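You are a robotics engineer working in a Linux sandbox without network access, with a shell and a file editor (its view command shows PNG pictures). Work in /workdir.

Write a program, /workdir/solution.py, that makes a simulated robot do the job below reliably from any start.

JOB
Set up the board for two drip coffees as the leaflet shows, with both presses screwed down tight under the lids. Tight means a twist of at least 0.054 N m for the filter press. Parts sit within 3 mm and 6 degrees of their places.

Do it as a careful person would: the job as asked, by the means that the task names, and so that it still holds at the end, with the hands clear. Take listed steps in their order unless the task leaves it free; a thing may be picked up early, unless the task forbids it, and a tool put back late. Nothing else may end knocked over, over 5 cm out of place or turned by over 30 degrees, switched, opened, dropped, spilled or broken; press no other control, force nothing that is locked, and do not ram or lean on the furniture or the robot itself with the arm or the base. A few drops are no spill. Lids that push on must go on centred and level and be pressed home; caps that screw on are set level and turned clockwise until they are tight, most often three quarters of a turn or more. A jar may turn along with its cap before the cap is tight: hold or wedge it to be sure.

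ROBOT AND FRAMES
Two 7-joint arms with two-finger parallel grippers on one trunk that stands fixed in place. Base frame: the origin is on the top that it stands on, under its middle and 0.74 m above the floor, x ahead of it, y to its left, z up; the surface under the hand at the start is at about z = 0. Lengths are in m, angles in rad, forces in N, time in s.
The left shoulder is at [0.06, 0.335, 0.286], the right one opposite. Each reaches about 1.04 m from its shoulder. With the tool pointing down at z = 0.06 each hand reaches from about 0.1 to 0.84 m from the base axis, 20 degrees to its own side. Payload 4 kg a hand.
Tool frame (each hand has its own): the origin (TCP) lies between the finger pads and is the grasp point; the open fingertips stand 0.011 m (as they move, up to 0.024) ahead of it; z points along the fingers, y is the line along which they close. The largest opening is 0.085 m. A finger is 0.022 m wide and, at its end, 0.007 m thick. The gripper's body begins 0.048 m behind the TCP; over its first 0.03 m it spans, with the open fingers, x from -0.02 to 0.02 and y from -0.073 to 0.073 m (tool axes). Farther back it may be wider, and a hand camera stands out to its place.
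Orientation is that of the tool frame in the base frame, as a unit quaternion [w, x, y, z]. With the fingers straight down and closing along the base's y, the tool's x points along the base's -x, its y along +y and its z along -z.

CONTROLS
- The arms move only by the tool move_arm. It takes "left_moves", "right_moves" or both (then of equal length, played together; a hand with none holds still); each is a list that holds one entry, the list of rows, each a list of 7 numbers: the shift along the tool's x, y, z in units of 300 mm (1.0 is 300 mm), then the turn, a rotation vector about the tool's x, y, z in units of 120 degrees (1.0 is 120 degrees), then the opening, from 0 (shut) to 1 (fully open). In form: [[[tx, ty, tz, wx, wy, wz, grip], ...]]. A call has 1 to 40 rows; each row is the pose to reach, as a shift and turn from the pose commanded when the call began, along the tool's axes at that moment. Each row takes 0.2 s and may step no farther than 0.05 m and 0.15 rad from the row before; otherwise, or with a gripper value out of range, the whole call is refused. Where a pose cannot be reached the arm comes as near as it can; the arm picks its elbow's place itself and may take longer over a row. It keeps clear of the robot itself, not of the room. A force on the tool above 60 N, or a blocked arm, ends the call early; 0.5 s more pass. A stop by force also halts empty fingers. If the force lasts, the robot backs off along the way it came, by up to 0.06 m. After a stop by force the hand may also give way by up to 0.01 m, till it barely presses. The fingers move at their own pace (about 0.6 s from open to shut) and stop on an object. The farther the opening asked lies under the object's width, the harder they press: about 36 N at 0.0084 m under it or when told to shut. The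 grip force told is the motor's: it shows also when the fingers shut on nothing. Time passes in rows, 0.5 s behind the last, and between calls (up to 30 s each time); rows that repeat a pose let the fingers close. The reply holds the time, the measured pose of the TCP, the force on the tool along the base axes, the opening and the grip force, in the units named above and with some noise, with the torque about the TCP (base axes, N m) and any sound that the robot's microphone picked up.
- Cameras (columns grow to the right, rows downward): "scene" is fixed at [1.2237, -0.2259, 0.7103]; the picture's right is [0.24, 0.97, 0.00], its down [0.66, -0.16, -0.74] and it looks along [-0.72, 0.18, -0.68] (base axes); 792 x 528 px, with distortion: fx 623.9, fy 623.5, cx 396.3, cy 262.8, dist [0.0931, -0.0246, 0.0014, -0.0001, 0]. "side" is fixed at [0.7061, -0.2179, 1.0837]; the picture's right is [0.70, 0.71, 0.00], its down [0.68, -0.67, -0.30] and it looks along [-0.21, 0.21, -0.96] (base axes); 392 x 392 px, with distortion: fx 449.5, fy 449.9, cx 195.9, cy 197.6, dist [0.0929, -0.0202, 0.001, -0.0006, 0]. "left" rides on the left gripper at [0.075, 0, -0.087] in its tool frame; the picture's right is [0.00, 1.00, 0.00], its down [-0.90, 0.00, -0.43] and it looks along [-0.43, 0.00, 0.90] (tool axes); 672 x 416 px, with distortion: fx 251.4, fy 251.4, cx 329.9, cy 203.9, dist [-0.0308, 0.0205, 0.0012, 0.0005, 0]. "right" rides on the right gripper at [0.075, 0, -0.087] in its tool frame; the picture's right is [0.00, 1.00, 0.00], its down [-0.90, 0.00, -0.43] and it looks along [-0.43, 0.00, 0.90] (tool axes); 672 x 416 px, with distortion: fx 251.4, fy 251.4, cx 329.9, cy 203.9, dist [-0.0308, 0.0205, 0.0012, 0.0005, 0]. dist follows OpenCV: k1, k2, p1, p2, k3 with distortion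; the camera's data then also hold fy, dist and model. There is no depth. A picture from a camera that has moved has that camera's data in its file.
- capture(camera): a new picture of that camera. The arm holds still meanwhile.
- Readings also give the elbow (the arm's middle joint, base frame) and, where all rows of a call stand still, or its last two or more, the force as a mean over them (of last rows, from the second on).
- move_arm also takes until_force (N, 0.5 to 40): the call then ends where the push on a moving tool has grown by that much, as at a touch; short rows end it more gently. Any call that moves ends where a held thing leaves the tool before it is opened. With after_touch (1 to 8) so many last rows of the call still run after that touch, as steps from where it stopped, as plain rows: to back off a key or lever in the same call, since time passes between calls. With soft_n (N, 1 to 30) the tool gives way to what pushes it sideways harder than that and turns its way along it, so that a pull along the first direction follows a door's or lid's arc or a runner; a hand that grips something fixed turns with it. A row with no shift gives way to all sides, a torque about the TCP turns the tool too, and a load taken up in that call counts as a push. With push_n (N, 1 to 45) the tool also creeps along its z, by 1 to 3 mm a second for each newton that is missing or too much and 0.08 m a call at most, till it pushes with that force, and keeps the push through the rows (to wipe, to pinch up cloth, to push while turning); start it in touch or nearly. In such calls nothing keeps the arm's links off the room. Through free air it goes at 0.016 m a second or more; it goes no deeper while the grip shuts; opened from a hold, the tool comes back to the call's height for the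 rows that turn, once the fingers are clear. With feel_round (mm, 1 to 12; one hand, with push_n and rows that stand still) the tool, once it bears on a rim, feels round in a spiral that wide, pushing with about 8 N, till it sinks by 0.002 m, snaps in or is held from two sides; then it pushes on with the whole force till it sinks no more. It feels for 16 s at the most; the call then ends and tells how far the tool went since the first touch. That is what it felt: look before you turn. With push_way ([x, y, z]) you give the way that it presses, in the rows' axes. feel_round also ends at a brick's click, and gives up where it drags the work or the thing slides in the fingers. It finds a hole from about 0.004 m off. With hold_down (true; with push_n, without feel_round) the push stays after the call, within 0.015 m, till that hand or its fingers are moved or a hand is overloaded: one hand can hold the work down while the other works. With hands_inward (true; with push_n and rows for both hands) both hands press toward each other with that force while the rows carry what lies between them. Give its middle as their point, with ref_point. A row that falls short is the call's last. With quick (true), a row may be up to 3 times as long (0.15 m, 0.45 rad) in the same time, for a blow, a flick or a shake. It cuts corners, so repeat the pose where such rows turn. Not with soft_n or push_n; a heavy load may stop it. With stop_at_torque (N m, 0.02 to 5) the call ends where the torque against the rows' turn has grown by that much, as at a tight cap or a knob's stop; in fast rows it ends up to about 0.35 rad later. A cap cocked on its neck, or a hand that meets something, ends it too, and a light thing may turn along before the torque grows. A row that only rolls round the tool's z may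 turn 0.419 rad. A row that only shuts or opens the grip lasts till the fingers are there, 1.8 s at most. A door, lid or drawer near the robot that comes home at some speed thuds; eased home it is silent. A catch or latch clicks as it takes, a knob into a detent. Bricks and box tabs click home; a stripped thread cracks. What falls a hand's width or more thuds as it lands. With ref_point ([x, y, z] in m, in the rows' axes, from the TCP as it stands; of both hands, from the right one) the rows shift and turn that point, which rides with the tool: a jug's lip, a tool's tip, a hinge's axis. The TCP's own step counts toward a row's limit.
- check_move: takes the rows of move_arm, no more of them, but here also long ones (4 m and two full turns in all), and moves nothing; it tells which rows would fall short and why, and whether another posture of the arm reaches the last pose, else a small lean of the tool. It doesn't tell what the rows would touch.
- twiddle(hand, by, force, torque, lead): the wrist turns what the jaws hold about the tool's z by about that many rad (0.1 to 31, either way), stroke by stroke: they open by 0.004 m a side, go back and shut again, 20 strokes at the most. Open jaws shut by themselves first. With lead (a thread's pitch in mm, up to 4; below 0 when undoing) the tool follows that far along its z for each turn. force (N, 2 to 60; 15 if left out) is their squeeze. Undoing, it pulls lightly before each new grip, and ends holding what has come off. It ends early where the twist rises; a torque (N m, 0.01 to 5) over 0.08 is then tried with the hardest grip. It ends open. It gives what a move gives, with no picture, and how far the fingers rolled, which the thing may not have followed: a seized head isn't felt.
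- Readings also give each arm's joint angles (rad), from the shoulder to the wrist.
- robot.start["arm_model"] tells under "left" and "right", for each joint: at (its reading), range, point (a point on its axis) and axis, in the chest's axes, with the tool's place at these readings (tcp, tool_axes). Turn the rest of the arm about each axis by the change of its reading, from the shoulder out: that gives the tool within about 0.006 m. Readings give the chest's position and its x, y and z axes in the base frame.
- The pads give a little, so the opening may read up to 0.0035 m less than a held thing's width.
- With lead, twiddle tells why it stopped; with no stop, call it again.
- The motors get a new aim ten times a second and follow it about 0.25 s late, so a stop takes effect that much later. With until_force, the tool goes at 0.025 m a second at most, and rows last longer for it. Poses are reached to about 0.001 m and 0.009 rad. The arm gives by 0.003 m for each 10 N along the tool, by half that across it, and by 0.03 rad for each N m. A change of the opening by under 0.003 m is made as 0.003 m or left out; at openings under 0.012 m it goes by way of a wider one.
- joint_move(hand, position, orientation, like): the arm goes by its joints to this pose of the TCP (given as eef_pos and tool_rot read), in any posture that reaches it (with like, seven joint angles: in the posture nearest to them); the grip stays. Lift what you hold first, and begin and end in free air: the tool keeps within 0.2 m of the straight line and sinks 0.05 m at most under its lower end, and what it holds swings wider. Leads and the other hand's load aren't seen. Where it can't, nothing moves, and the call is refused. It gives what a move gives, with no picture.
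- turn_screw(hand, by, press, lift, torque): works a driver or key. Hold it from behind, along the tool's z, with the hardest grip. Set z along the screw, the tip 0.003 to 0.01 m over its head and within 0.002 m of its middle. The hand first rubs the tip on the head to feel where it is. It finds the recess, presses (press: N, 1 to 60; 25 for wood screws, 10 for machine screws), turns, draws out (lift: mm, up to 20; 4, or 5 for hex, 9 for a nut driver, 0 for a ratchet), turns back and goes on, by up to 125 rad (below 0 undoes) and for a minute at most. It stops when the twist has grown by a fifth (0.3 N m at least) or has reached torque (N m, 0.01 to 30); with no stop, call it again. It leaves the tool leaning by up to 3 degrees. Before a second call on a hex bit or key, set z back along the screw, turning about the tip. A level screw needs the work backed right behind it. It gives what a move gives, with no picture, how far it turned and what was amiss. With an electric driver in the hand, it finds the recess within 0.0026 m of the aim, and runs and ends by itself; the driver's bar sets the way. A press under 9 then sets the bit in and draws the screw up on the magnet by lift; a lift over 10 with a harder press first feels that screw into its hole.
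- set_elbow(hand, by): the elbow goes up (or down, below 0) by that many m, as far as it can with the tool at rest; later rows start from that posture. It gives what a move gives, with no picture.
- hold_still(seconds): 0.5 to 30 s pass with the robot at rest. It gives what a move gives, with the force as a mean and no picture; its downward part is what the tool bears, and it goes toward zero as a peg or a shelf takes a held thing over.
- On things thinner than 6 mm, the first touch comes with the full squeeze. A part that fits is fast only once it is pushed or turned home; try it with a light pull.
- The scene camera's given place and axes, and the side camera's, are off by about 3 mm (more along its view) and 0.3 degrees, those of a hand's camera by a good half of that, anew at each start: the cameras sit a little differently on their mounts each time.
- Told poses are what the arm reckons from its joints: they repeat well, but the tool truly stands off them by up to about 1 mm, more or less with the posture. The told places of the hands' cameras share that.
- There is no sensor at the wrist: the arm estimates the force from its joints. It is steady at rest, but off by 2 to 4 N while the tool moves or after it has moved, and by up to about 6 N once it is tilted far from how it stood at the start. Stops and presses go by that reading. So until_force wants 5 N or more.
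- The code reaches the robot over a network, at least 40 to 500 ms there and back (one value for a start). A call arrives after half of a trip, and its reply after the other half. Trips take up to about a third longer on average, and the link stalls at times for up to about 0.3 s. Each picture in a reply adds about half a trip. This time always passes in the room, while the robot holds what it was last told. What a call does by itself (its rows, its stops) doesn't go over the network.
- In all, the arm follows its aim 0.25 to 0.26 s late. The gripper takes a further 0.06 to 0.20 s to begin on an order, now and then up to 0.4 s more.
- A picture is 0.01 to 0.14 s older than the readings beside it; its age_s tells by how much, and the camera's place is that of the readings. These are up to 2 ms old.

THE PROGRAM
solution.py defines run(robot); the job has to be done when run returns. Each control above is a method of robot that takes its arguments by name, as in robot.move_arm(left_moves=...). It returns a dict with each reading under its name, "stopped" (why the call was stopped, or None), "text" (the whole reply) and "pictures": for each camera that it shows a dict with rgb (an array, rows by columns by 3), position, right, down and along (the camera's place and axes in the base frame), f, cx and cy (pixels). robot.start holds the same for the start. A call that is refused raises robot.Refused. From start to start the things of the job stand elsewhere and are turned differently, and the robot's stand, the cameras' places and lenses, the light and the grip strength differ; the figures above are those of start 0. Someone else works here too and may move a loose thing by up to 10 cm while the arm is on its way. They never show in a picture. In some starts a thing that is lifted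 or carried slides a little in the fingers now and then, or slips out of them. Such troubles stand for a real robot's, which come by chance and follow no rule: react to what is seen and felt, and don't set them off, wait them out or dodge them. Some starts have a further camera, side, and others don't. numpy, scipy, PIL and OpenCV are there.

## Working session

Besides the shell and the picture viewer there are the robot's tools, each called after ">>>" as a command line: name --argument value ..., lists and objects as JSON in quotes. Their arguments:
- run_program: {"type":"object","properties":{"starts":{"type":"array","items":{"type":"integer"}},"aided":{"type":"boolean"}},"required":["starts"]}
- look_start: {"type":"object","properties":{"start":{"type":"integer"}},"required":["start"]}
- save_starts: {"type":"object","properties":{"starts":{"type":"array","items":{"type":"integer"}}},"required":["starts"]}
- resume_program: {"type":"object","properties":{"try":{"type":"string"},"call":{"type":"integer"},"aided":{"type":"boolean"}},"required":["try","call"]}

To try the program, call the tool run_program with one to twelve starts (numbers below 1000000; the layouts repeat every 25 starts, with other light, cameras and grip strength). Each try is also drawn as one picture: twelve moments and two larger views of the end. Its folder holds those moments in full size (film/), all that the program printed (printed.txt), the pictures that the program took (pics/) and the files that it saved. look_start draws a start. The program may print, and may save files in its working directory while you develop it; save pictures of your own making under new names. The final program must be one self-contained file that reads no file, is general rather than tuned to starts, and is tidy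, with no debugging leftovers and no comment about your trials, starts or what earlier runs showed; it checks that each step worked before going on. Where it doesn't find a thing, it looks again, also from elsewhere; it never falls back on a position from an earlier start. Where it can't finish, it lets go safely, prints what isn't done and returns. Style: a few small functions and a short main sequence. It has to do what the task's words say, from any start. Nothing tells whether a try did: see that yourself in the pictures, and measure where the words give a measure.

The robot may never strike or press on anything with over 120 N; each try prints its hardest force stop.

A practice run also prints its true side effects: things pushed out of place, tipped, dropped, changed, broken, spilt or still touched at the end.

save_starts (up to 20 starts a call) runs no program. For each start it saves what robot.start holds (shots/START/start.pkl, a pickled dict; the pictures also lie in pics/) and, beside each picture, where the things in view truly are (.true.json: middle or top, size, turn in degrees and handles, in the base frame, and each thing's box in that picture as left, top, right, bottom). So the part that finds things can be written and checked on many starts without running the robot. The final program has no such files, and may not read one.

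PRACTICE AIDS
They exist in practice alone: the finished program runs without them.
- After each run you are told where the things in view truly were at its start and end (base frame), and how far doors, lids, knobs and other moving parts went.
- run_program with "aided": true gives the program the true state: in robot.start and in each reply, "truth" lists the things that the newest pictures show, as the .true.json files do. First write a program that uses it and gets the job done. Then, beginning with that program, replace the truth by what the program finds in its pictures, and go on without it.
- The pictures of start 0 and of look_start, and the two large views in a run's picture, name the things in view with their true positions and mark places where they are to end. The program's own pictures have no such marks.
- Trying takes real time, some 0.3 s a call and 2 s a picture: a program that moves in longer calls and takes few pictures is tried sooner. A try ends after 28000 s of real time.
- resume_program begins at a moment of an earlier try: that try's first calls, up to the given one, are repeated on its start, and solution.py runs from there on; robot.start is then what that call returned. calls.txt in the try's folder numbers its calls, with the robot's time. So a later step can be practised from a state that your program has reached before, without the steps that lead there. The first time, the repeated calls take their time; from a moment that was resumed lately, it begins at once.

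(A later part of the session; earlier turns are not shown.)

```bash
cd /workdir && ls && cat mk_truth.sh && wc -l dev/*.py && cat dev/p0_head.py dev/p1_geom.py dev/p2_truth.py
```

```text
dev
lay.py
log.pkl
mk_truth.sh
pics
runs
shots
solution.py
start0
v
cd /workdir; cat dev/p0_head.py dev/p1_geom.py dev/p2_truth.py dev/p3_arm.py dev/p4_skills.py dev/p9_dev.py > solution.py
   69 dev/base.py
   24 dev/dbg.py
   18 dev/k0.py
   17 dev/lg.py
   70 dev/mock.py
   64 dev/p0_head.py
  118 dev/p1_geom.py
   37 dev/p2_truth.py
  198 dev/p3_arm.py
  284 dev/p4_skills.py
   27 dev/p9_dev.py
   27 dev/vis.py
  953 total
"""Set up the board for two drip coffees: tin, glasses, plates, chambers, presses, lids.

A pose is [x, y, z, heading, tilt]: the fingers close level and across the heading, the
hand camera stands out along it, and the tool leans from the vertical towards it by tilt.
Lengths are in m and angles in rad.
"""
from collections import namedtuple
from dataclasses import dataclass, field

import cv2
import numpy as np
from scipy.optimize import least_squares
from scipy.spatial.transform import Rotation

# width: between the pads; tips: lowest fingertip height over the part's foot; seat: height
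# of its foot once assembled; rings: (radius, height) of the edges that show from above.
Kind = namedtuple("Kind", "radius height width tips seat rings")
KINDS = {
    "tin": Kind(0.024, 0.046, 0.048, 0.026, 0.012, [(0.024, 0.046)]),
    "glass": Kind(0.029, 0.072, 0.057, 0.046, 0.012, [(0.029, 0.072)]),
    "plate": Kind(0.038, 0.018, 0.058, 0.009, 0.078, [(0.038, 0.008), (0.029, 0.0175)]),
    "chamber": Kind(0.037, 0.055, 0.051, 0.035, 0.086, [(0.0255, 0.055)]),
    "press": Kind(0.022, 0.045, 0.016, 0.035, 0.1075, [(0.022, 0.002), (0.008, 0.045)]),
    "lid": Kind(0.028, 0.033, 0.015, 0.023, 0.136, [(0.028, 0.007), (0.0075, 0.033)]),
}
STEPS = [("tin", 0)] + [(name, slot) for name in list(KINDS)[1:] for slot in (-1, 1)]
BOARD = np.array([0.135, 0.05, 0.02])      # half length, half width, top
PITCH = 0.085                              # from recess to recess
LEAFLET = np.array([0.21, 0.097, 0.265])   # half length, half depth, top
HANDLE_TOP = 0.047                         # over the chamber's foot
THREAD = 8 * np.pi                         # turn of a press from its first bite to its stop

SHOULDERS = {"left": np.array([0.06, 0.33, 0.286]), "right": np.array([0.06, -0.33, 0.286])}
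UPPER_ARM, FOREARM, HAND = 0.4208, 0.3143, 0.3095
SPAN = (0.255, 0.728)                      # from shoulder to wrist
FULL_OPENING = 0.085
LENS, SIGHT = np.array([0.075, 0, -0.087]), np.array([-0.43, 0, 0.9])   # hand camera, tool frame
HOVER = 0.09
RIM_GRIP = 0.1675                          # TCP height on a press's knob, fingertips over the rim
TILTS = np.radians([0, 10, 20, 30, 38, 45, 51, 57, -10, -20, -30])
UP = np.array([0, 0, 1.0, 0, 0])
TURN = np.array([0, 0, 0, 1.0, 0])
# The robot's post, pole and arm columns as upright cylinders: x, y, z, radius, half height.
TRUNK = ([(0, 0, 0, 0.055, 0.09), (0.045, 0, 0, 0.035, 0.09), (-0.06, 0, 0, 0.04, 0.09)]
         + [(0.018 - 0.23 * z, 0, z, 0.024, 0.03) for z in np.arange(0.11, 0.8, 0.06)]
         + [(x, y, 0, 0.06, 0.36) for x, y, _ in SHOULDERS.values()])


class Trouble(Exception):
    """A step did not work out."""


@dataclass(eq=False)
class Part:
    name: str
    foot: np.ndarray
    yaw: float = 0.0
    slot: int = None                       # the recess it is assembled in, if any

    @property
    def kind(self):
        return KINDS[self.name]


# ---------------------------------------------------------------- geometry

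def wrap(angle, period=2 * np.pi):
    return (angle + period / 2) % period - period / 2


def direction(angle):
    return np.stack([np.cos(angle), np.sin(angle), np.zeros_like(angle)], -1)


def on_table(place, points):
    """Points given in the frame [x, y, yaw] of a thing on the table, in the base frame."""
    place, points = np.asarray(place, float)[..., None, :], np.asarray(points, float)
    along, across = direction(place[..., 2]), direction(place[..., 2] + np.pi / 2)
    return place * [1, 1, 0] + points[:, :1] * along + points[:, 1:2] * across + points * [0, 0, 1]


def tool_axes(poses):
    """The tool's x, y and z as the columns of a matrix for each pose."""
    ahead, tilt, up = direction(poses[..., 3]), poses[..., 4:5], UP[:3]
    x, z = ahead * np.cos(tilt) + up * np.sin(tilt), ahead * np.sin(tilt) - up * np.cos(tilt)
    return np.stack([x, np.cross(z, x), z], -1)


def backed_off(poses, by):
    out = np.array(poses, float)
    out[..., :3] -= by * tool_axes(out)[..., 2]
    return out


def finger_lead(opening):
    """How far the fingertips stand ahead of the TCP."""
    return np.sqrt(0.057 ** 2 - ((opening - 0.0118) / 2) ** 2) - 0.0327


def to_polar(side, poses):
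    """Azimuth, radius and height of the wrist from the shoulder, relative heading, tilt."""
    x, y, z = np.moveaxis(backed_off(poses, HAND)[..., :3] - SHOULDERS[side], -1, 0)
    azimuth = np.arctan2(y, x)
    return np.stack([azimuth, np.hypot(x, y), z, wrap(poses[..., 3] - azimuth), poses[..., 4]], -1)


def from_polar(side, polar):
    azimuth, radius, z, turn, tilt = np.moveaxis(np.asarray(polar, float), -1, 0)
    x, y, shoulder_z = SHOULDERS[side]
    wrist = [x + radius * np.cos(azimuth), y + radius * np.sin(azimuth), shoulder_z + z]
    return backed_off(np.stack(wrist + [azimuth + turn, tilt], -1), -HAND)


def within_span(polar):
    """Polar poses with the radius cut to what the arm spans without leaning backwards."""
    polar = np.array(polar)
    z = polar[:, 2]
    near, far, upright = np.sqrt(np.maximum(
        [(SPAN[0] + 0.001) ** 2 - z ** 2, (SPAN[1] - 0.001) ** 2 - z ** 2, FOREARM ** 2 - (z - 0.415) ** 2], 0))
    polar[:, 1] = np.clip(polar[:, 1], np.maximum(near, upright - 0.07), far)
    return polar


def arm_points(side, poses):
    """Elbow and wrist with the elbow up, and whether the arm can take the pose."""
    azimuth, radius, z, turn, _ = np.moveaxis(to_polar(side, poses), -1, 0)
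    span = np.hypot(radius, z)
    cosine = (UPPER_ARM ** 2 + span ** 2 - FOREARM ** 2) / (2 * UPPER_ARM * span)
    rise = (np.arctan2(z, radius) + np.arccos(np.clip(cosine, -1, 1)))[..., None]
    elbow = SHOULDERS[side] + UPPER_ARM * (np.cos(rise) * direction(azimuth) + np.sin(rise) * UP[:3])
    wrist = backed_off(poses, HAND)[..., :3]
    bend = ((wrist - elbow) * tool_axes(poses)[..., 2]).sum(-1) / FOREARM
    able = (span > SPAN[0]) & (span < SPAN[1]) & (bend > np.cos(1.95)) & (rise[..., 0] < 1.75)
    return elbow, wrist, able & (abs(turn) < 2.0) & (abs(azimuth) < 2.8)


def hand_balls(opening):
    """Balls (x, y, z, radius) in the tool frame that cover fingers, links, body and camera."""
    tip, pad, link = finger_lead(opening), opening / 2 + 0.006, 0.042 + 0.27 * opening
    balls = [(x, s * pad, tip - z, 0.008)
             for s in (-1, 1) for x in (-0.005, 0.005) for z in (0.008, 0.022)]
    balls += [(0, s * (pad + 0.004), tip - 0.04, 0.016) for s in (-1, 1)]
    balls += [(0, s * (link - 0.005), z, 0.021) for s in (-1, 1) for z in (-0.05, -0.075)]
    balls += [(0, 0, -0.075, 0.03), (0.07, 0, -0.1, 0.026), (-0.035, 0, -0.1, 0.028)]
    balls += [(0.055, y, -0.15, 0.028) for y in (-0.028, 0.028)]
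    balls += [(0, 0, z, 0.05) for z in np.linspace(-0.125, -HAND, 4)]
    return np.array(balls)


def arm_balls(side, poses, balls):
    """Centres and radii in the base frame of the hand's balls, followed by the arm's."""
    elbow, wrist, _ = arm_points(side, poses)
    hand = poses[..., None, :3] + balls[:, :3] @ np.swapaxes(tool_axes(poses), -1, -2)
    links = [SHOULDERS[side] + t * (elbow - SHOULDERS[side]) for t in (0.55, 0.7, 0.85, 1)]
    links += [elbow + t * (wrist - elbow) for t in (0.25, 0.5, 0.75)]
    centres = np.concatenate([hand, np.stack(links, -2)], -2)
    return centres, np.r_[balls[:, 3], [0.05] * len(links)]


def faces(place, normals, offsets):
    """The planes of a convex block that stands at [x, y, yaw], as rows of normal and offset."""
    normals = on_table([0, 0, place[2]], normals)
    return np.c_[normals, offsets + normals[:, :2] @ place[:2]]


def grasp_poses(part, foot, headings, tilt, tips):
    """Poses that hold a part standing at foot, with the lowest finger corner at tips."""
    poses = np.stack(np.broadcast_arrays(*foot, headings, tilt), -1).astype(float)
    axes = tool_axes(poses)
    corner = 0.011 * np.clip(poses[..., 4:5] / 0.8, -1, 1)
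    poses[..., :3] += corner * axes[..., 0] - finger_lead(part.kind.width) * axes[..., 2]
    poses[..., 2] += tips + (0.011 - abs(corner[..., 0])) * abs(np.sin(poses[..., 4]))
    return poses


def tip_height(part, headings):
    """A chamber is held above its handles unless they point along the fingers' gap."""
    if part.name != "chamber":
        return np.full(np.shape(headings), part.kind.tips)
    return np.where(abs(wrap(headings - part.yaw, np.pi)) < 0.45, part.kind.tips, HANDLE_TOP)


# ---- truth-based stand-ins for vision (development only)
NAMES={'tin':'condensed milk tin','glass':'coffee glass','plate':'drip plate','chamber':'filter chamber','press':'filter press','lid':'filter lid'}
class Dev:
    truth=[]; known={}; log=[]; robot=None
def note(reply):
    tr=reply.get('truth') or []
    Dev.truth=tr
    for t in tr:
        if t['name'].split()[-1] in('board','leaflet'): Dev.known[t['name'].split()[-1]]=np.array([*t['centre'][:2],np.radians(t['yaw'])])
def remounted(p,mount):
    p=dict(p); p['truth']=Dev.truth; return p
def find_leaflet(p): return Dev.known['leaflet']
def find_board(p):
    b=Dev.known['board'].copy(); b[2]=wrap(b[2],np.pi); return b
def fit_mount(v,b): return np.zeros(6),find_board(0)
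def find_parts(pictures,table):
    out={}
    for tr in [p.get('truth',[]) for p in pictures]+[Dev.truth,Dev.robot.start['truth']]:
        for t in tr:
            n=t['name'].split()[-1]
            if n in KINDS and t['foot_top_z'][0]<0.005 and not any(k[0]==n and np.hypot(k[1]-t['centre'][0],k[2]-t['centre'][1])<0.03 for k in out) and sum(k[0]==n for k in out)<2:
                out[(n,*t['centre'][:2])]=Part(n,np.array([*t['centre'][:2],0.]),np.radians(t['yaw']))
    return list(out.values())
def sight(picture,part,reach):
    c=[t for t in picture['truth'] if t['name']==NAMES[part.name] and abs(t['foot_top_z'][0]-part.foot[2])<0.008]
    if not c: return False
    t=min(c,key=lambda t:np.hypot(*(np.array(t['centre'][:2])-part.foot[:2])))
    if np.hypot(*(np.array(t['centre'][:2])-part.foot[:2]))>reach: return False
    part.foot=np.array([*t['centre'][:2],part.foot[2]]); part.yaw=np.radians(t['yaw']); return True
def sight_seat(picture,table,slot):
    old=table.board; table.board=find_board(0)
    if np.hypot(*(old-table.board)[:2])>0.005:
        for p in table.parts:
            if p.slot is not None: p.foot[:2]=table.recess(p.slot)[:2]
    b=table.stack(slot)[-1:]
    if not b: return table.recess(slot)
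    return b[0].foot if sight(picture,b[0],0.01) else None
```

```bash
cd /workdir && cat dev/p3_arm.py
```

```text
# ---------------------------------------------------------------- the table and the arms

@dataclass
class Table:
    """Where things stand, as last seen. Board and leaflet are placed by [x, y, yaw]."""
    leaflet: np.ndarray
    board: np.ndarray
    free_points: list
    parts: list = field(default_factory=list)

    def recess(self, slot):
        return on_table(self.board, [(slot * PITCH, 0, 0)])[0]

    def stack(self, slot):
        return sorted((p for p in self.parts if p.slot == slot), key=lambda p: p.kind.seat)

    def loose(self, name=None):
        return [p for p in self.parts if p.slot is None and name in (None, p.name)]

    def blocks(self):
        """The board and the wedge of the leaflet, each as its planes."""
        sides = [(1, 0, 0), (-1, 0, 0), (0, 1, 0)]
        slope = np.array([0, -LEAFLET[2], 2 * LEAFLET[1]]) / np.hypot(LEAFLET[2], 2 * LEAFLET[1])
        reach = [*LEAFLET[[0, 0, 1, 2]], slope[2] * LEAFLET[2] / 2]
        return [faces(self.board, sides + [(0, -1, 0), (0, 0, 1)], BOARD[[0, 0, 1, 1, 2]]),
                faces(self.leaflet, sides + [(0, 0, 1), slope], reach)]

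    def walls(self):
        """Where walls may be: behind the leaflet, and past the outermost things at both ends."""
        along = (np.array(self.free_points) - self.leaflet * [1, 1, 0]) @ direction(self.leaflet[2])
        ends = [max(along.max(), LEAFLET[0]) + 0.125, max(-along.min(), LEAFLET[0]) + 0.125]
        return faces(self.leaflet, [(1, 0, 0), (-1, 0, 0), (0, 1, 0)], ends + [0.13])

    def gap(self, centres, radii, more=(), skip=None):
        """The gap between each ball and the nearest thing, but for parts that stand at skip."""
        parts = [p for p in self.parts if skip is None or np.hypot(*(p.foot - skip)[:2]) > 0.02]
        posts = np.array(TRUNK + list(more) + [(*p.foot, p.kind.radius, p.kind.height) for p in parts])
        x, y, z = np.moveaxis(centres[..., None, :] - posts[:, :3], -1, 0)
        gap = np.maximum(np.hypot(x, y) - posts[:, 3], abs(z) - posts[:, 4]).min(-1)
        for planes in self.blocks():
            gap = np.minimum(gap, (centres @ planes[:, :3].T - planes[:, 3]).max(-1))
        return gap - radii


class Arm:
    """One arm: its moves, its grip and its camera. The other arm rests while it works."""

    def __init__(self, robot, side, table):
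        self.robot, self.side, self.table = robot, side, table
        self.reply = robot.start
        self.opening = FULL_OPENING
        self.other = self.rest_pose = self.load = None
        self.resting = False
        self.load_offset = np.zeros(3)     # the held part's foot in the tool frame
        self.mount = np.zeros(6)           # the camera's error: shift and turn in its own axes

    def reading(self, name):
        return np.array(self.reply[f"{self.side}_{name}"])

    def frame(self):
        turn = Rotation.from_quat(np.roll(self.reading("tool_rot"), -1))
        return self.reading("eef_pos"), turn.as_matrix()

    def pose(self):
        position, axes = self.frame()
        heading = np.arctan2(axes[0, 1], -axes[1, 1])
        return np.r_[position, heading, np.arctan2(axes[:, 2] @ direction(heading), -axes[2, 2])]

    def azimuth(self, point):
        x, y = np.moveaxis(np.asarray(point)[..., :2] - SHOULDERS[self.side][:2], -1, 0)
        return np.arctan2(y, x)

    def rows(self, poses):
        position, axes = self.frame()
        turns = Rotation.from_matrix(axes.T @ tool_axes(poses)).as_rotvec() / np.radians(120)
        grip = np.full(len(poses), self.opening / FULL_OPENING)
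        return {f"{self.side}_moves": [np.c_[(poses[:, :3] - position) @ axes / 0.3, turns, grip].tolist()]}

    def send(self, poses, **options):
        self.resting = False
        self.reply = self.robot.move_arm(**self.rows(poses), **options)
        return not self.reply["stopped"]

    def move(self, path, step=0.045, **options):
        """Go through one pose or several. Tell whether the move ran to its end."""
        path = np.vstack([self.pose(), path])
        path[:, 3] = np.unwrap(path[:, 3])
        change = np.diff(path, axis=0)
        turns = np.linalg.norm(change[:, 3:], axis=1)
        length = np.r_[0, np.maximum(np.linalg.norm(change[:, :3], axis=1) / step, turns / 0.125).cumsum()]
        marks = np.linspace(0, length[-1], int(length[-1]) + 2)[1:]
        poses = np.stack([np.interp(marks, length, column) for column in path.T], 1)
        calls = -(-len(poses) // (40 if turns.sum() < 2.9 else 22))
        return all(self.send(part, **options) for part in np.array_split(poses, calls))

    def go(self, path, **options):
        if not self.move(path, **options):
            raise Trouble(f"the {self.side} arm met something on its way")

    def settle(self, pose):
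        """Go to a pose as exactly as the arm can."""
        for _ in range(4):
            miss = self.pose() - pose
            if np.linalg.norm(miss[:3]) < 0.0003 and np.hypot(wrap(miss[3]), miss[4]) < 0.004:
                return
            self.go(pose)
        if np.linalg.norm((self.pose() - pose)[:3]) > 0.002:
            raise Trouble(f"the {self.side} arm fell short")

    def grip(self, opening):
        self.opening = opening
        self.reply = self.robot.move_arm(**{f"{self.side}_moves": [[[0] * 6 + [opening / FULL_OPENING]]]})

    def holds(self, part):
        return abs(self.reading("gripper_width") - part.kind.width) < 0.003

    def balls(self):
        if self.load is None:
            return hand_balls(self.opening)
        kind = self.load.kind
        middle = self.load_offset + self.frame()[1][2] * kind.height / 2
        return np.vstack([hand_balls(kind.width), [*middle, np.hypot(kind.radius, kind.height / 2)]])

    def room(self, poses, balls, skip=None):
        """The least gap around hand and arm in each pose; negative where it is out of reach."""
        able = arm_points(self.side, poses)[2]
        other = []
        if self.other.rest_pose is not None:
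            centres, radii = arm_balls(self.other.side, self.other.rest_pose, hand_balls(FULL_OPENING)[-8:])
            other = np.c_[centres, radii + 0.02, radii + 0.02]
        centres, radii = arm_balls(self.side, poses[able], balls)
        walls = self.table.walls()
        to_walls = (walls[:, 3] - centres[:, :len(balls)] @ walls[:, :3].T).min(-1) - balls[:, 3]
        room = np.full(able.shape, -1.0)
        room[able] = np.c_[self.table.gap(centres, radii, other, skip), to_walls].min(-1)
        return room

    def rank(self, ways, costs, balls, skip=None):
        """Those ways (a few poses each) that are free, with their costs, the best first."""
        room = self.room(ways, balls, skip).min(-1)
        costs = costs + 60 * np.maximum(0.02 - room, 0)
        return [(costs[i], ways[i]) for i in np.argsort(costs) if room[i] > 0.004]

    def route(self, goal):
        """Up, round the shoulder and down, as low and as straight as leaves room: a list of legs."""
        ends, balls = np.array([self.pose(), goal]), self.balls()
        start, end = to_polar(self.side, ends)
        enough = min(0.03, self.room(ends, balls).min() - 0.003)
        best, best_room = None, min(0.008, enough)
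        middle = np.minimum(np.arange(40), np.arange(40)[::-1]).clip(0, 5) / 5
        for pull in (0, 0.1, 0.5):
            for height in (0.18, 0.24, 0.3, 0.36, 0.42):
                first, last = within_span([start, end] + np.maximum(height - ends[:, 2:3], 0) * UP)
                sweep = np.linspace(first, last, 40)
                sweep[:, 1] -= pull * middle * min(abs(first[0] - last[0]), 1)
                legs = [np.linspace(start, first, 10), sweep, np.linspace(last, end, 10)]
                legs = [from_polar(self.side, within_span(leg)) for leg in legs if np.ptp(leg, axis=0).max() > 0.004]
                room = min([self.room(leg, balls).min() for leg in legs], default=1)
                if room >= enough:
                    return legs
                if room > best_room:
                    best, best_room = legs, room
        return best

    def travel(self, ranked):
        """Go to the first pose of the best way that can be followed, and return that way."""
        if self.other.rest_pose is not None:
            self.other.rest()
        for _, way in ranked[:12]:
            legs = self.route(way[0])
            if legs is None:
                continue
            check = self.robot.check_move(**self.rows(np.vstack([leg[4::5] for leg in legs] + [way])))
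            if not check.get(f"{self.side} hand would fall short"):
                for leg in legs:
                    self.go(leg)
                return way
        raise Trouble(f"the {self.side} arm finds no way")

    def unfold(self):
        """Turn the camera outwards, so that the wrist can roll either way, and go to rest."""
        position = self.pose()[:3] * [1, 1, 0] + [0, 0, 0.36]
        azimuth = self.azimuth(position)
        turn = Rotation.from_matrix(tool_axes(np.r_[position, azimuth, 0]))
        like = [azimuth * -np.sign(SHOULDERS[self.side][1]), 0.2, 0, 1.6, 0, 1.3, 0]
        self.reply = self.robot.joint_move(hand=self.side, position=position.tolist(), like=like,
                                           orientation=np.roll(turn.as_quat(), 1).tolist())
        self.rest()

    def rest(self):
        """Wait high up, clear of the table and of the other arm."""
        if not self.resting:
            poses = from_polar(self.side, [(a, 0.27, 0.58, 0, np.pi / 2) for a in np.linspace(-0.9, 0.9, 13)])
            ranked = self.rank(poses[:, None], abs(wrap(poses[:, 3])), self.balls())
            self.rest_pose = self.travel(ranked)[0]
            self.resting = True
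```

```bash
cd /workdir && cat dev/p4_skills.py dev/p9_dev.py
```

```text
# ---------------------------------------------------------------- looking around

def look(arm):
    """A picture from the hand, with the camera where it truly sits."""
    return remounted(arm.robot.capture(camera=arm.side)["pictures"][arm.side], arm.mount)


def overlook(arm, point, distance):
    """Take a picture with the point in its middle, from as straight above as can be."""
    turn, tilt = np.mgrid[-0.9:0.91:0.3, 0:1.1:0.15].reshape(2, -1)
    poses = np.stack(np.broadcast_arrays(*point, arm.azimuth(point) + turn, tilt), -1)
    poses[:, :3] -= tool_axes(poses) @ (LENS + distance * SIGHT)
    arm.travel(arm.rank(poses[:, None], abs(tilt - 0.4) + 0.3 * abs(turn), arm.balls()))
    return look(arm)


def survey(arms, table, shift=0.0):
    """Look the table over with all cameras and note where the board and loose parts are."""
    robot = arms[0].robot
    pictures = []
    for arm in arms:
        for along in (-0.45, -0.15, 0.15, 0.45):
            try:
                pictures.append(overlook(arm, on_table(table.leaflet, [(along + shift, -0.3, 0)])[0], 0.44))
            except Trouble as trouble:
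                print("View left out:", trouble)
    pictures += [robot.capture(camera=name)["pictures"][name]
                 for name in robot.start["pictures"] if name not in SHOULDERS]
    table.board = find_board(pictures)
    table.parts = [p for p in table.parts if p.slot is not None] + find_parts(pictures, table)
    table.free_points += [p.foot for p in table.parts]


def calibrate(arm):
    """Find how the hand camera sits, from the board's recesses seen from several sides."""
    table, views = arm.table, []
    for slot, height, turn in [(0, .2, 1.4), (-1, .11, 1.4), (1, .11, 0), (-1, .2, 0), (1, .2, -1.4), (0, .11, -1.4)]:
        turns = np.linspace(-1.5, 1.5, 16)
        point = table.recess(slot) + [0, 0, height]
        poses = np.stack(np.broadcast_arrays(*point, arm.azimuth(point) + turns, 0), -1)
        arm.travel(arm.rank(poses[:, None], abs(turns - turn), arm.balls()))
        views.append(look(arm))
    arm.mount, table.board = fit_mount(views, table.board)


# ---------------------------------------------------------------- picking and placing

def open_for(part):
    return min(part.kind.width + 0.022, 0.08)


def ways_in(goals, aside=0.0):
    """For each goal: the pose to look from, poses between, and the goal itself."""
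    start = backed_off(goals, HOVER)
    start[:, :3] -= aside * direction(goals[:, 3])
    return np.stack([start, goals + UP * HOVER, goals + UP * HOVER / 2, backed_off(goals, HOVER / 2), goals], 1)


def grasps(arm, part, tilts):
    """The ways in which the arm can pick the part up, the best first."""
    turn, tilt = (a.ravel() for a in np.meshgrid(np.arange(-1.8, 1.81, 0.12), tilts))
    headings = arm.azimuth(part.foot) + turn
    tips = tip_height(part, headings)
    costs = 3 * abs(tilt) + (0.2 + abs(tilt)) * abs(turn) + 40 * (tips - part.kind.tips)
    ways = ways_in(grasp_poses(part, part.foot, headings, tilt, tips))
    return arm.rank(ways, costs, hand_balls(open_for(part)), part.foot)


def pick(arm, part, tilts=(0.0,)):
    """Look at the part from close by, grip it and lift it."""
    arm.opening = open_for(part)
    for _ in range(4):
        goal = arm.travel(grasps(arm, part, tilts))[-1]
        expected = part.foot, tip_height(part, goal[3])
        if not sight(look(arm), part, 0.12):
            raise Trouble(f"a {part.name} is not where it was")
        if np.linalg.norm(part.foot - expected[0]) < 0.008 and tip_height(part, goal[3]) == expected[1]:
            break
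    goal = grasp_poses(part, part.foot, goal[3], goal[4], tip_height(part, goal[3]))
    arm.settle(backed_off(goal, HOVER))
    if arm.move(goal, step=0.006, until_force=10):
        arm.settle(goal)
        look(arm)
        arm.grip(0)
    if not arm.holds(part):
        arm.grip(open_for(part))
        arm.go(backed_off(arm.pose(), HOVER))
        raise Trouble(f"the grip missed a {part.name}")
    position, axes = arm.frame()
    arm.load, arm.load_offset = part, (part.foot - position) @ axes * [1, 0, 1]
    arm.table.parts.remove(part)
    part.yaw -= arm.pose()[3]
    look(arm)
    arm.go(goal + UP * HOVER, step=0.02)


def carrying_poses(arm, foot, headings):
    """Poses in which the held part stands upright at foot."""
    poses = np.stack(np.broadcast_arrays(*np.moveaxis(foot, -1, 0), headings, arm.pose()[4].round(2)), -1)
    poses[..., :3] -= tool_axes(poses) @ arm.load_offset
    return poses


def lower(arm, foot, heading, entry):
    """Lower the held part to foot till it bears. Tell whether it got all the way down."""
    goal = carrying_poses(arm, foot, heading)
    arm.go(goal + UP * (entry + 0.006), step=0.02)
    arm.settle(goal + UP * (entry + 0.006))
    arm.move(goal - UP * 0.004, step=0.0012, until_force=6)
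    return arm.pose()[2] - goal[2] < 0.003


def release(arm, foot, slot=None):
    part, pose = arm.load, arm.pose()
    part.foot, part.slot, part.yaw = foot, slot, part.yaw + pose[3]
    arm.table.parts.append(part)
    arm.load = None
    arm.grip(open_for(part))
    arm.go(pose + UP * HOVER, step=0.02)


def free_spots(arm, main):
    """Ways to set the held part down in the open, where the main arm can pick it up."""
    table, part = arm.table, arm.load
    spots = on_table(table.leaflet, np.mgrid[-0.45:0.46:0.03, -0.5:-0.15:0.03, 0:1].reshape(3, -1).T)
    gap = table.gap(spots + [0, 0, 0.01], part.kind.radius)
    reach = np.hypot(*(spots - SHOULDERS[main.side])[:, :2].T)
    costs = 3 * abs(reach - 0.45) + 30 * np.maximum(0.08 - gap, 0)
    keep = (gap > 0.025) & (reach > 0.3) & (reach < 0.66)
    spots, costs = spots[keep], costs[keep]
    turns = np.array([-0.5, 0, 0.5])
    goals = carrying_poses(arm, spots[:, None], arm.azimuth(spots)[:, None] + turns).reshape(-1, 5)
    costs = (costs[:, None] + 0.3 * abs(turns)).ravel()
    return arm.rank(ways_in(goals)[:, 1:], costs, hand_balls(open_for(part)))


def set_aside(arm, main):
    """Stand the held part on a free spot of the table."""
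    goal = arm.travel(free_spots(arm, main))[-1]
    foot = goal[:3] + tool_axes(goal) @ arm.load_offset
    look(arm)
    lower(arm, foot, goal[3], 0.004)
    release(arm, foot)


def fetch(main, name):
    """Take a loose part upright into the main hand; one out of its reach is brought nearer."""
    choices = [(ranked[0][0] + 0.3 * (arm is not main) + 1.5 * (tilts is TILTS), arm, part, tilts)
               for part in main.table.loose(name)
               for arm, tilts in ((main, (0.0,)), (main, TILTS), (main.other, TILTS))
               if (ranked := grasps(arm, part, tilts))]
    if not choices:
        raise Trouble(f"there is no {name} within reach")
    _, arm, part, tilts = min(choices, key=lambda choice: choice[0])
    if tilts is TILTS:
        pick(arm, part, TILTS)
        set_aside(arm, main)
    pick(main, part)


def seat(arm, slot):
    """Lower the held part onto its place in the given recess."""
    table, part = arm.table, arm.load
    for _ in range(4):
        below = table.stack(slot)[-1:]
        foot = (below[0].foot if below else table.recess(slot)) * [1, 1, 0] + [0, 0, part.kind.seat]
        turns = np.arange(-1.9, 1.91, 0.1)
        headings, costs = arm.azimuth(foot) + turns, 0.3 * abs(turns)
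        if part.name == "chamber":
            askew = wrap(headings + part.yaw - table.board[2], np.pi)
            headings, costs = headings - askew * (abs(askew) < 0.1), costs + 20 * abs(askew) * (abs(askew) >= 0.1)
        ways = ways_in(carrying_poses(arm, foot, headings), aside=0.06)
        heading = arm.travel(arm.rank(ways, costs, hand_balls(open_for(part)), foot))[0, 3]
        picture = look(arm)
        if not arm.holds(part):
            raise Trouble(f"a {part.name} slipped out of the hand")
        seen = sight_seat(picture, table, slot)
        if seen is None or np.linalg.norm((seen - foot)[:2]) > 0.008:
            continue
        foot[:2] = seen[:2]
        top = below[0].foot[2] + below[0].kind.height if below else BOARD[2]
        arm.go(carrying_poses(arm, foot, heading) + UP * HOVER)
        if lower(arm, foot, heading, top - foot[2]):
            return foot
        print("not down", arm.pose()[2] - carrying_poses(arm, foot, heading)[2])
        arm.go(arm.pose() + UP * HOVER, step=0.02)
    raise Trouble(f"a {part.name} did not go into its place")


# ---------------------------------------------------------------- screwing

def roll_range(arm, pose):
    """The widest range of headings through which the hand can roll on the spot."""
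    headings = arm.azimuth(pose) + np.linspace(-1.4, 1.4, 29)
    poses = np.stack(np.broadcast_arrays(*pose[:3], headings, 0), -1)
    blocked = np.flatnonzero(np.r_[True, arm.room(poses, hand_balls(0.03), pose[:3]) < 0.012, True])
    widest = np.diff(blocked).argmax()
    return headings[blocked[widest]], headings[blocked[widest + 1] - 2]


def regrip(arm, pose):
    """Let go of the knob, roll to the pose's heading above it and take hold again."""
    arm.grip(0.03)
    above = np.array([arm.pose(), pose]) + UP * 0.016
    above[0, 3] = pose[3] + wrap(above[0, 3] - arm.azimuth(pose)) - wrap(pose[3] - arm.azimuth(pose))
    arm.go(above[0])
    arm.go(np.linspace(*above, 4))
    arm.settle(pose + UP * 0.01)
    arm.settle(pose)
    arm.grip(0)


def screw_down(arm, slot):
    """Screw the held press in till it is tight, and keep the chamber's handles in line."""
    table, press = arm.table, arm.load
    chamber = table.stack(slot)[-1]
    pose = np.r_[chamber.foot[:2], arm.pose()[2], 0, 0]
    low, high = roll_range(arm, pose)
    pose[3], turned, tight = low, 0.0, 0
    push = 15.0
    give = 0.00013 * push * direction(arm.azimuth(pose))
    while turned < THREAD + 3 and not tight:
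        stroke = np.clip(THREAD - 0.9 - turned, 0.15, high - low)
        if pose[3] - stroke < low - 0.01:
            pose[2:4] = RIM_GRIP, high
            regrip(arm, pose)
        sweep = np.r_[np.zeros(6), np.linspace(0, stroke, int(stroke / 0.1) + 2)[1:]]
        arm.send(pose - np.r_[give, 0, 0] - sweep[:, None] * TURN, push_n=push)
        pushed = arm.pose()
        give += 0.5 * (pushed - pose)[:3] * [1, 1, 0]
        pose[2:4] = pushed[2] + 0.0012, pose[3] - stroke
        arm.go(pose)
        before = chamber.yaw
        if not sight(look(arm), chamber, 0.006):
            raise Trouble("a chamber is out of sight")
        followed = (before - chamber.yaw + 0.15) % np.pi - 0.15
        turned += stroke - followed
        tight = followed > 0.1 + 0.03 * stroke
        back = wrap(table.board[2] + (0 if tight else 0.06) - chamber.yaw, np.pi)
        print("stroke", np.degrees([stroke, followed, turned, back]).round(1), ((pushed - pose)[:3] * 1000).round(1), (give * 1000).round(1))
        if abs(back) > 0.015:
            pose[3] += back
            chamber.yaw += back
            arm.settle(pose)
    if not tight:
        raise Trouble("a press does not come tight")


# ---------------------------------------------------------------- the job

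def install(main, name, slot):
    fetch(main, name)
    part = main.load
    foot = seat(main, slot)
    if name == "press":
        screw_down(main, slot)
        foot[2] -= 0.004
    release(main, foot, slot)
    seen = sight(look(main), part, 0.008)
    print(name, slot, seen, ((part.foot - main.table.recess(slot))[:2] * 1000).round(1))


def run(robot):
    pictures = list(robot.start["pictures"].values())
    free_points = [np.zeros(3), *SHOULDERS.values()] + [np.array(robot.start[f"{s}_eef_pos"]) for s in SHOULDERS]
    table = Table(find_leaflet(pictures), find_board(pictures), free_points)
    left, right = Arm(robot, "left", table), Arm(robot, "right", table)
    left.other, right.other = right, left
    spans = {arm: [np.hypot(*(table.recess(s) - SHOULDERS[arm.side])[:2]) for s in (-1, 1)] for arm in (left, right)}
    main = min(spans, key=lambda arm: abs(np.array(spans[arm]) - 0.47).max())
    main.other.unfold()
    main.unfold()
    survey([main.other, main], table)
    calibrate(main)
    for name, slot in STEPS:
        for attempt in range(3):
            try:
                install(main, name, slot)
                break
            except Trouble as trouble:
                print("TROUBLE", name, slot, trouble)
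                if main.load or main.other.load:
                    return
    main.rest()

# ---- development logging
import sys as _sys, pickle as _pk, time as _time
class Proxy:
    def __init__(s,r): s._r=r; s.start=r.start; s.Refused=r.Refused; s.n=0; s.t={}; note(r.start); s.last=r.start
    def __getattr__(s,name):
        f=getattr(s._r,name)
        def call(**kw):
            t=_time.time(); out=f(**kw); s.n+=1; a=s.t.setdefault(name,[0,0]); a[0]+=1; a[1]+=_time.time()-t
            fr=_sys._getframe(1); tags=[]
            while fr and len(tags)<6: tags.append(f'{fr.f_code.co_name}:{fr.f_lineno}'); fr=fr.f_back
            if name=='check_move':
                if any('fall short' in k and v for k,v in out.items()): print(s.n,'CHECK',out['text'][:300].replace('\n',' | '))
                return out
            note(out); s.last={**s.last,**out}
            Dev.log.append(dict(n=s.n,name=name,tags=tags,kw={k:v for k,v in kw.items() if 'moves' not in k},side=[k[:-6] for k in kw if 'moves' in k],reply={k:v for k,v in out.items() if k!='pictures'}))
            extra=[l for l in out['text'].split('\n') if not any(k in l for k in ('_eef_pos','_tool_rot','_force:','_ft_torque','_gripper_','joint angles','_elbow','chest','time_s','joints allow','mean force','changed by as much as was asked','truth','picture'))]
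            if any(extra) and name!='capture': print(s.n,s.last['time_s'],tags[1:4],extra)
            return out
        return call
_run=run
def run(robot):
    p=Proxy(robot); Dev.robot=p; t=_time.time()
    try: _run(p)
    finally:
        print('sim',p.last['time_s'],'real',round(_time.time()-t),'cpu',round(_time.process_time()),{k:(v[0],round(v[1])) for k,v in p.t.items()})
        _pk.dump(Dev.log,open('log.pkl','wb'))
```

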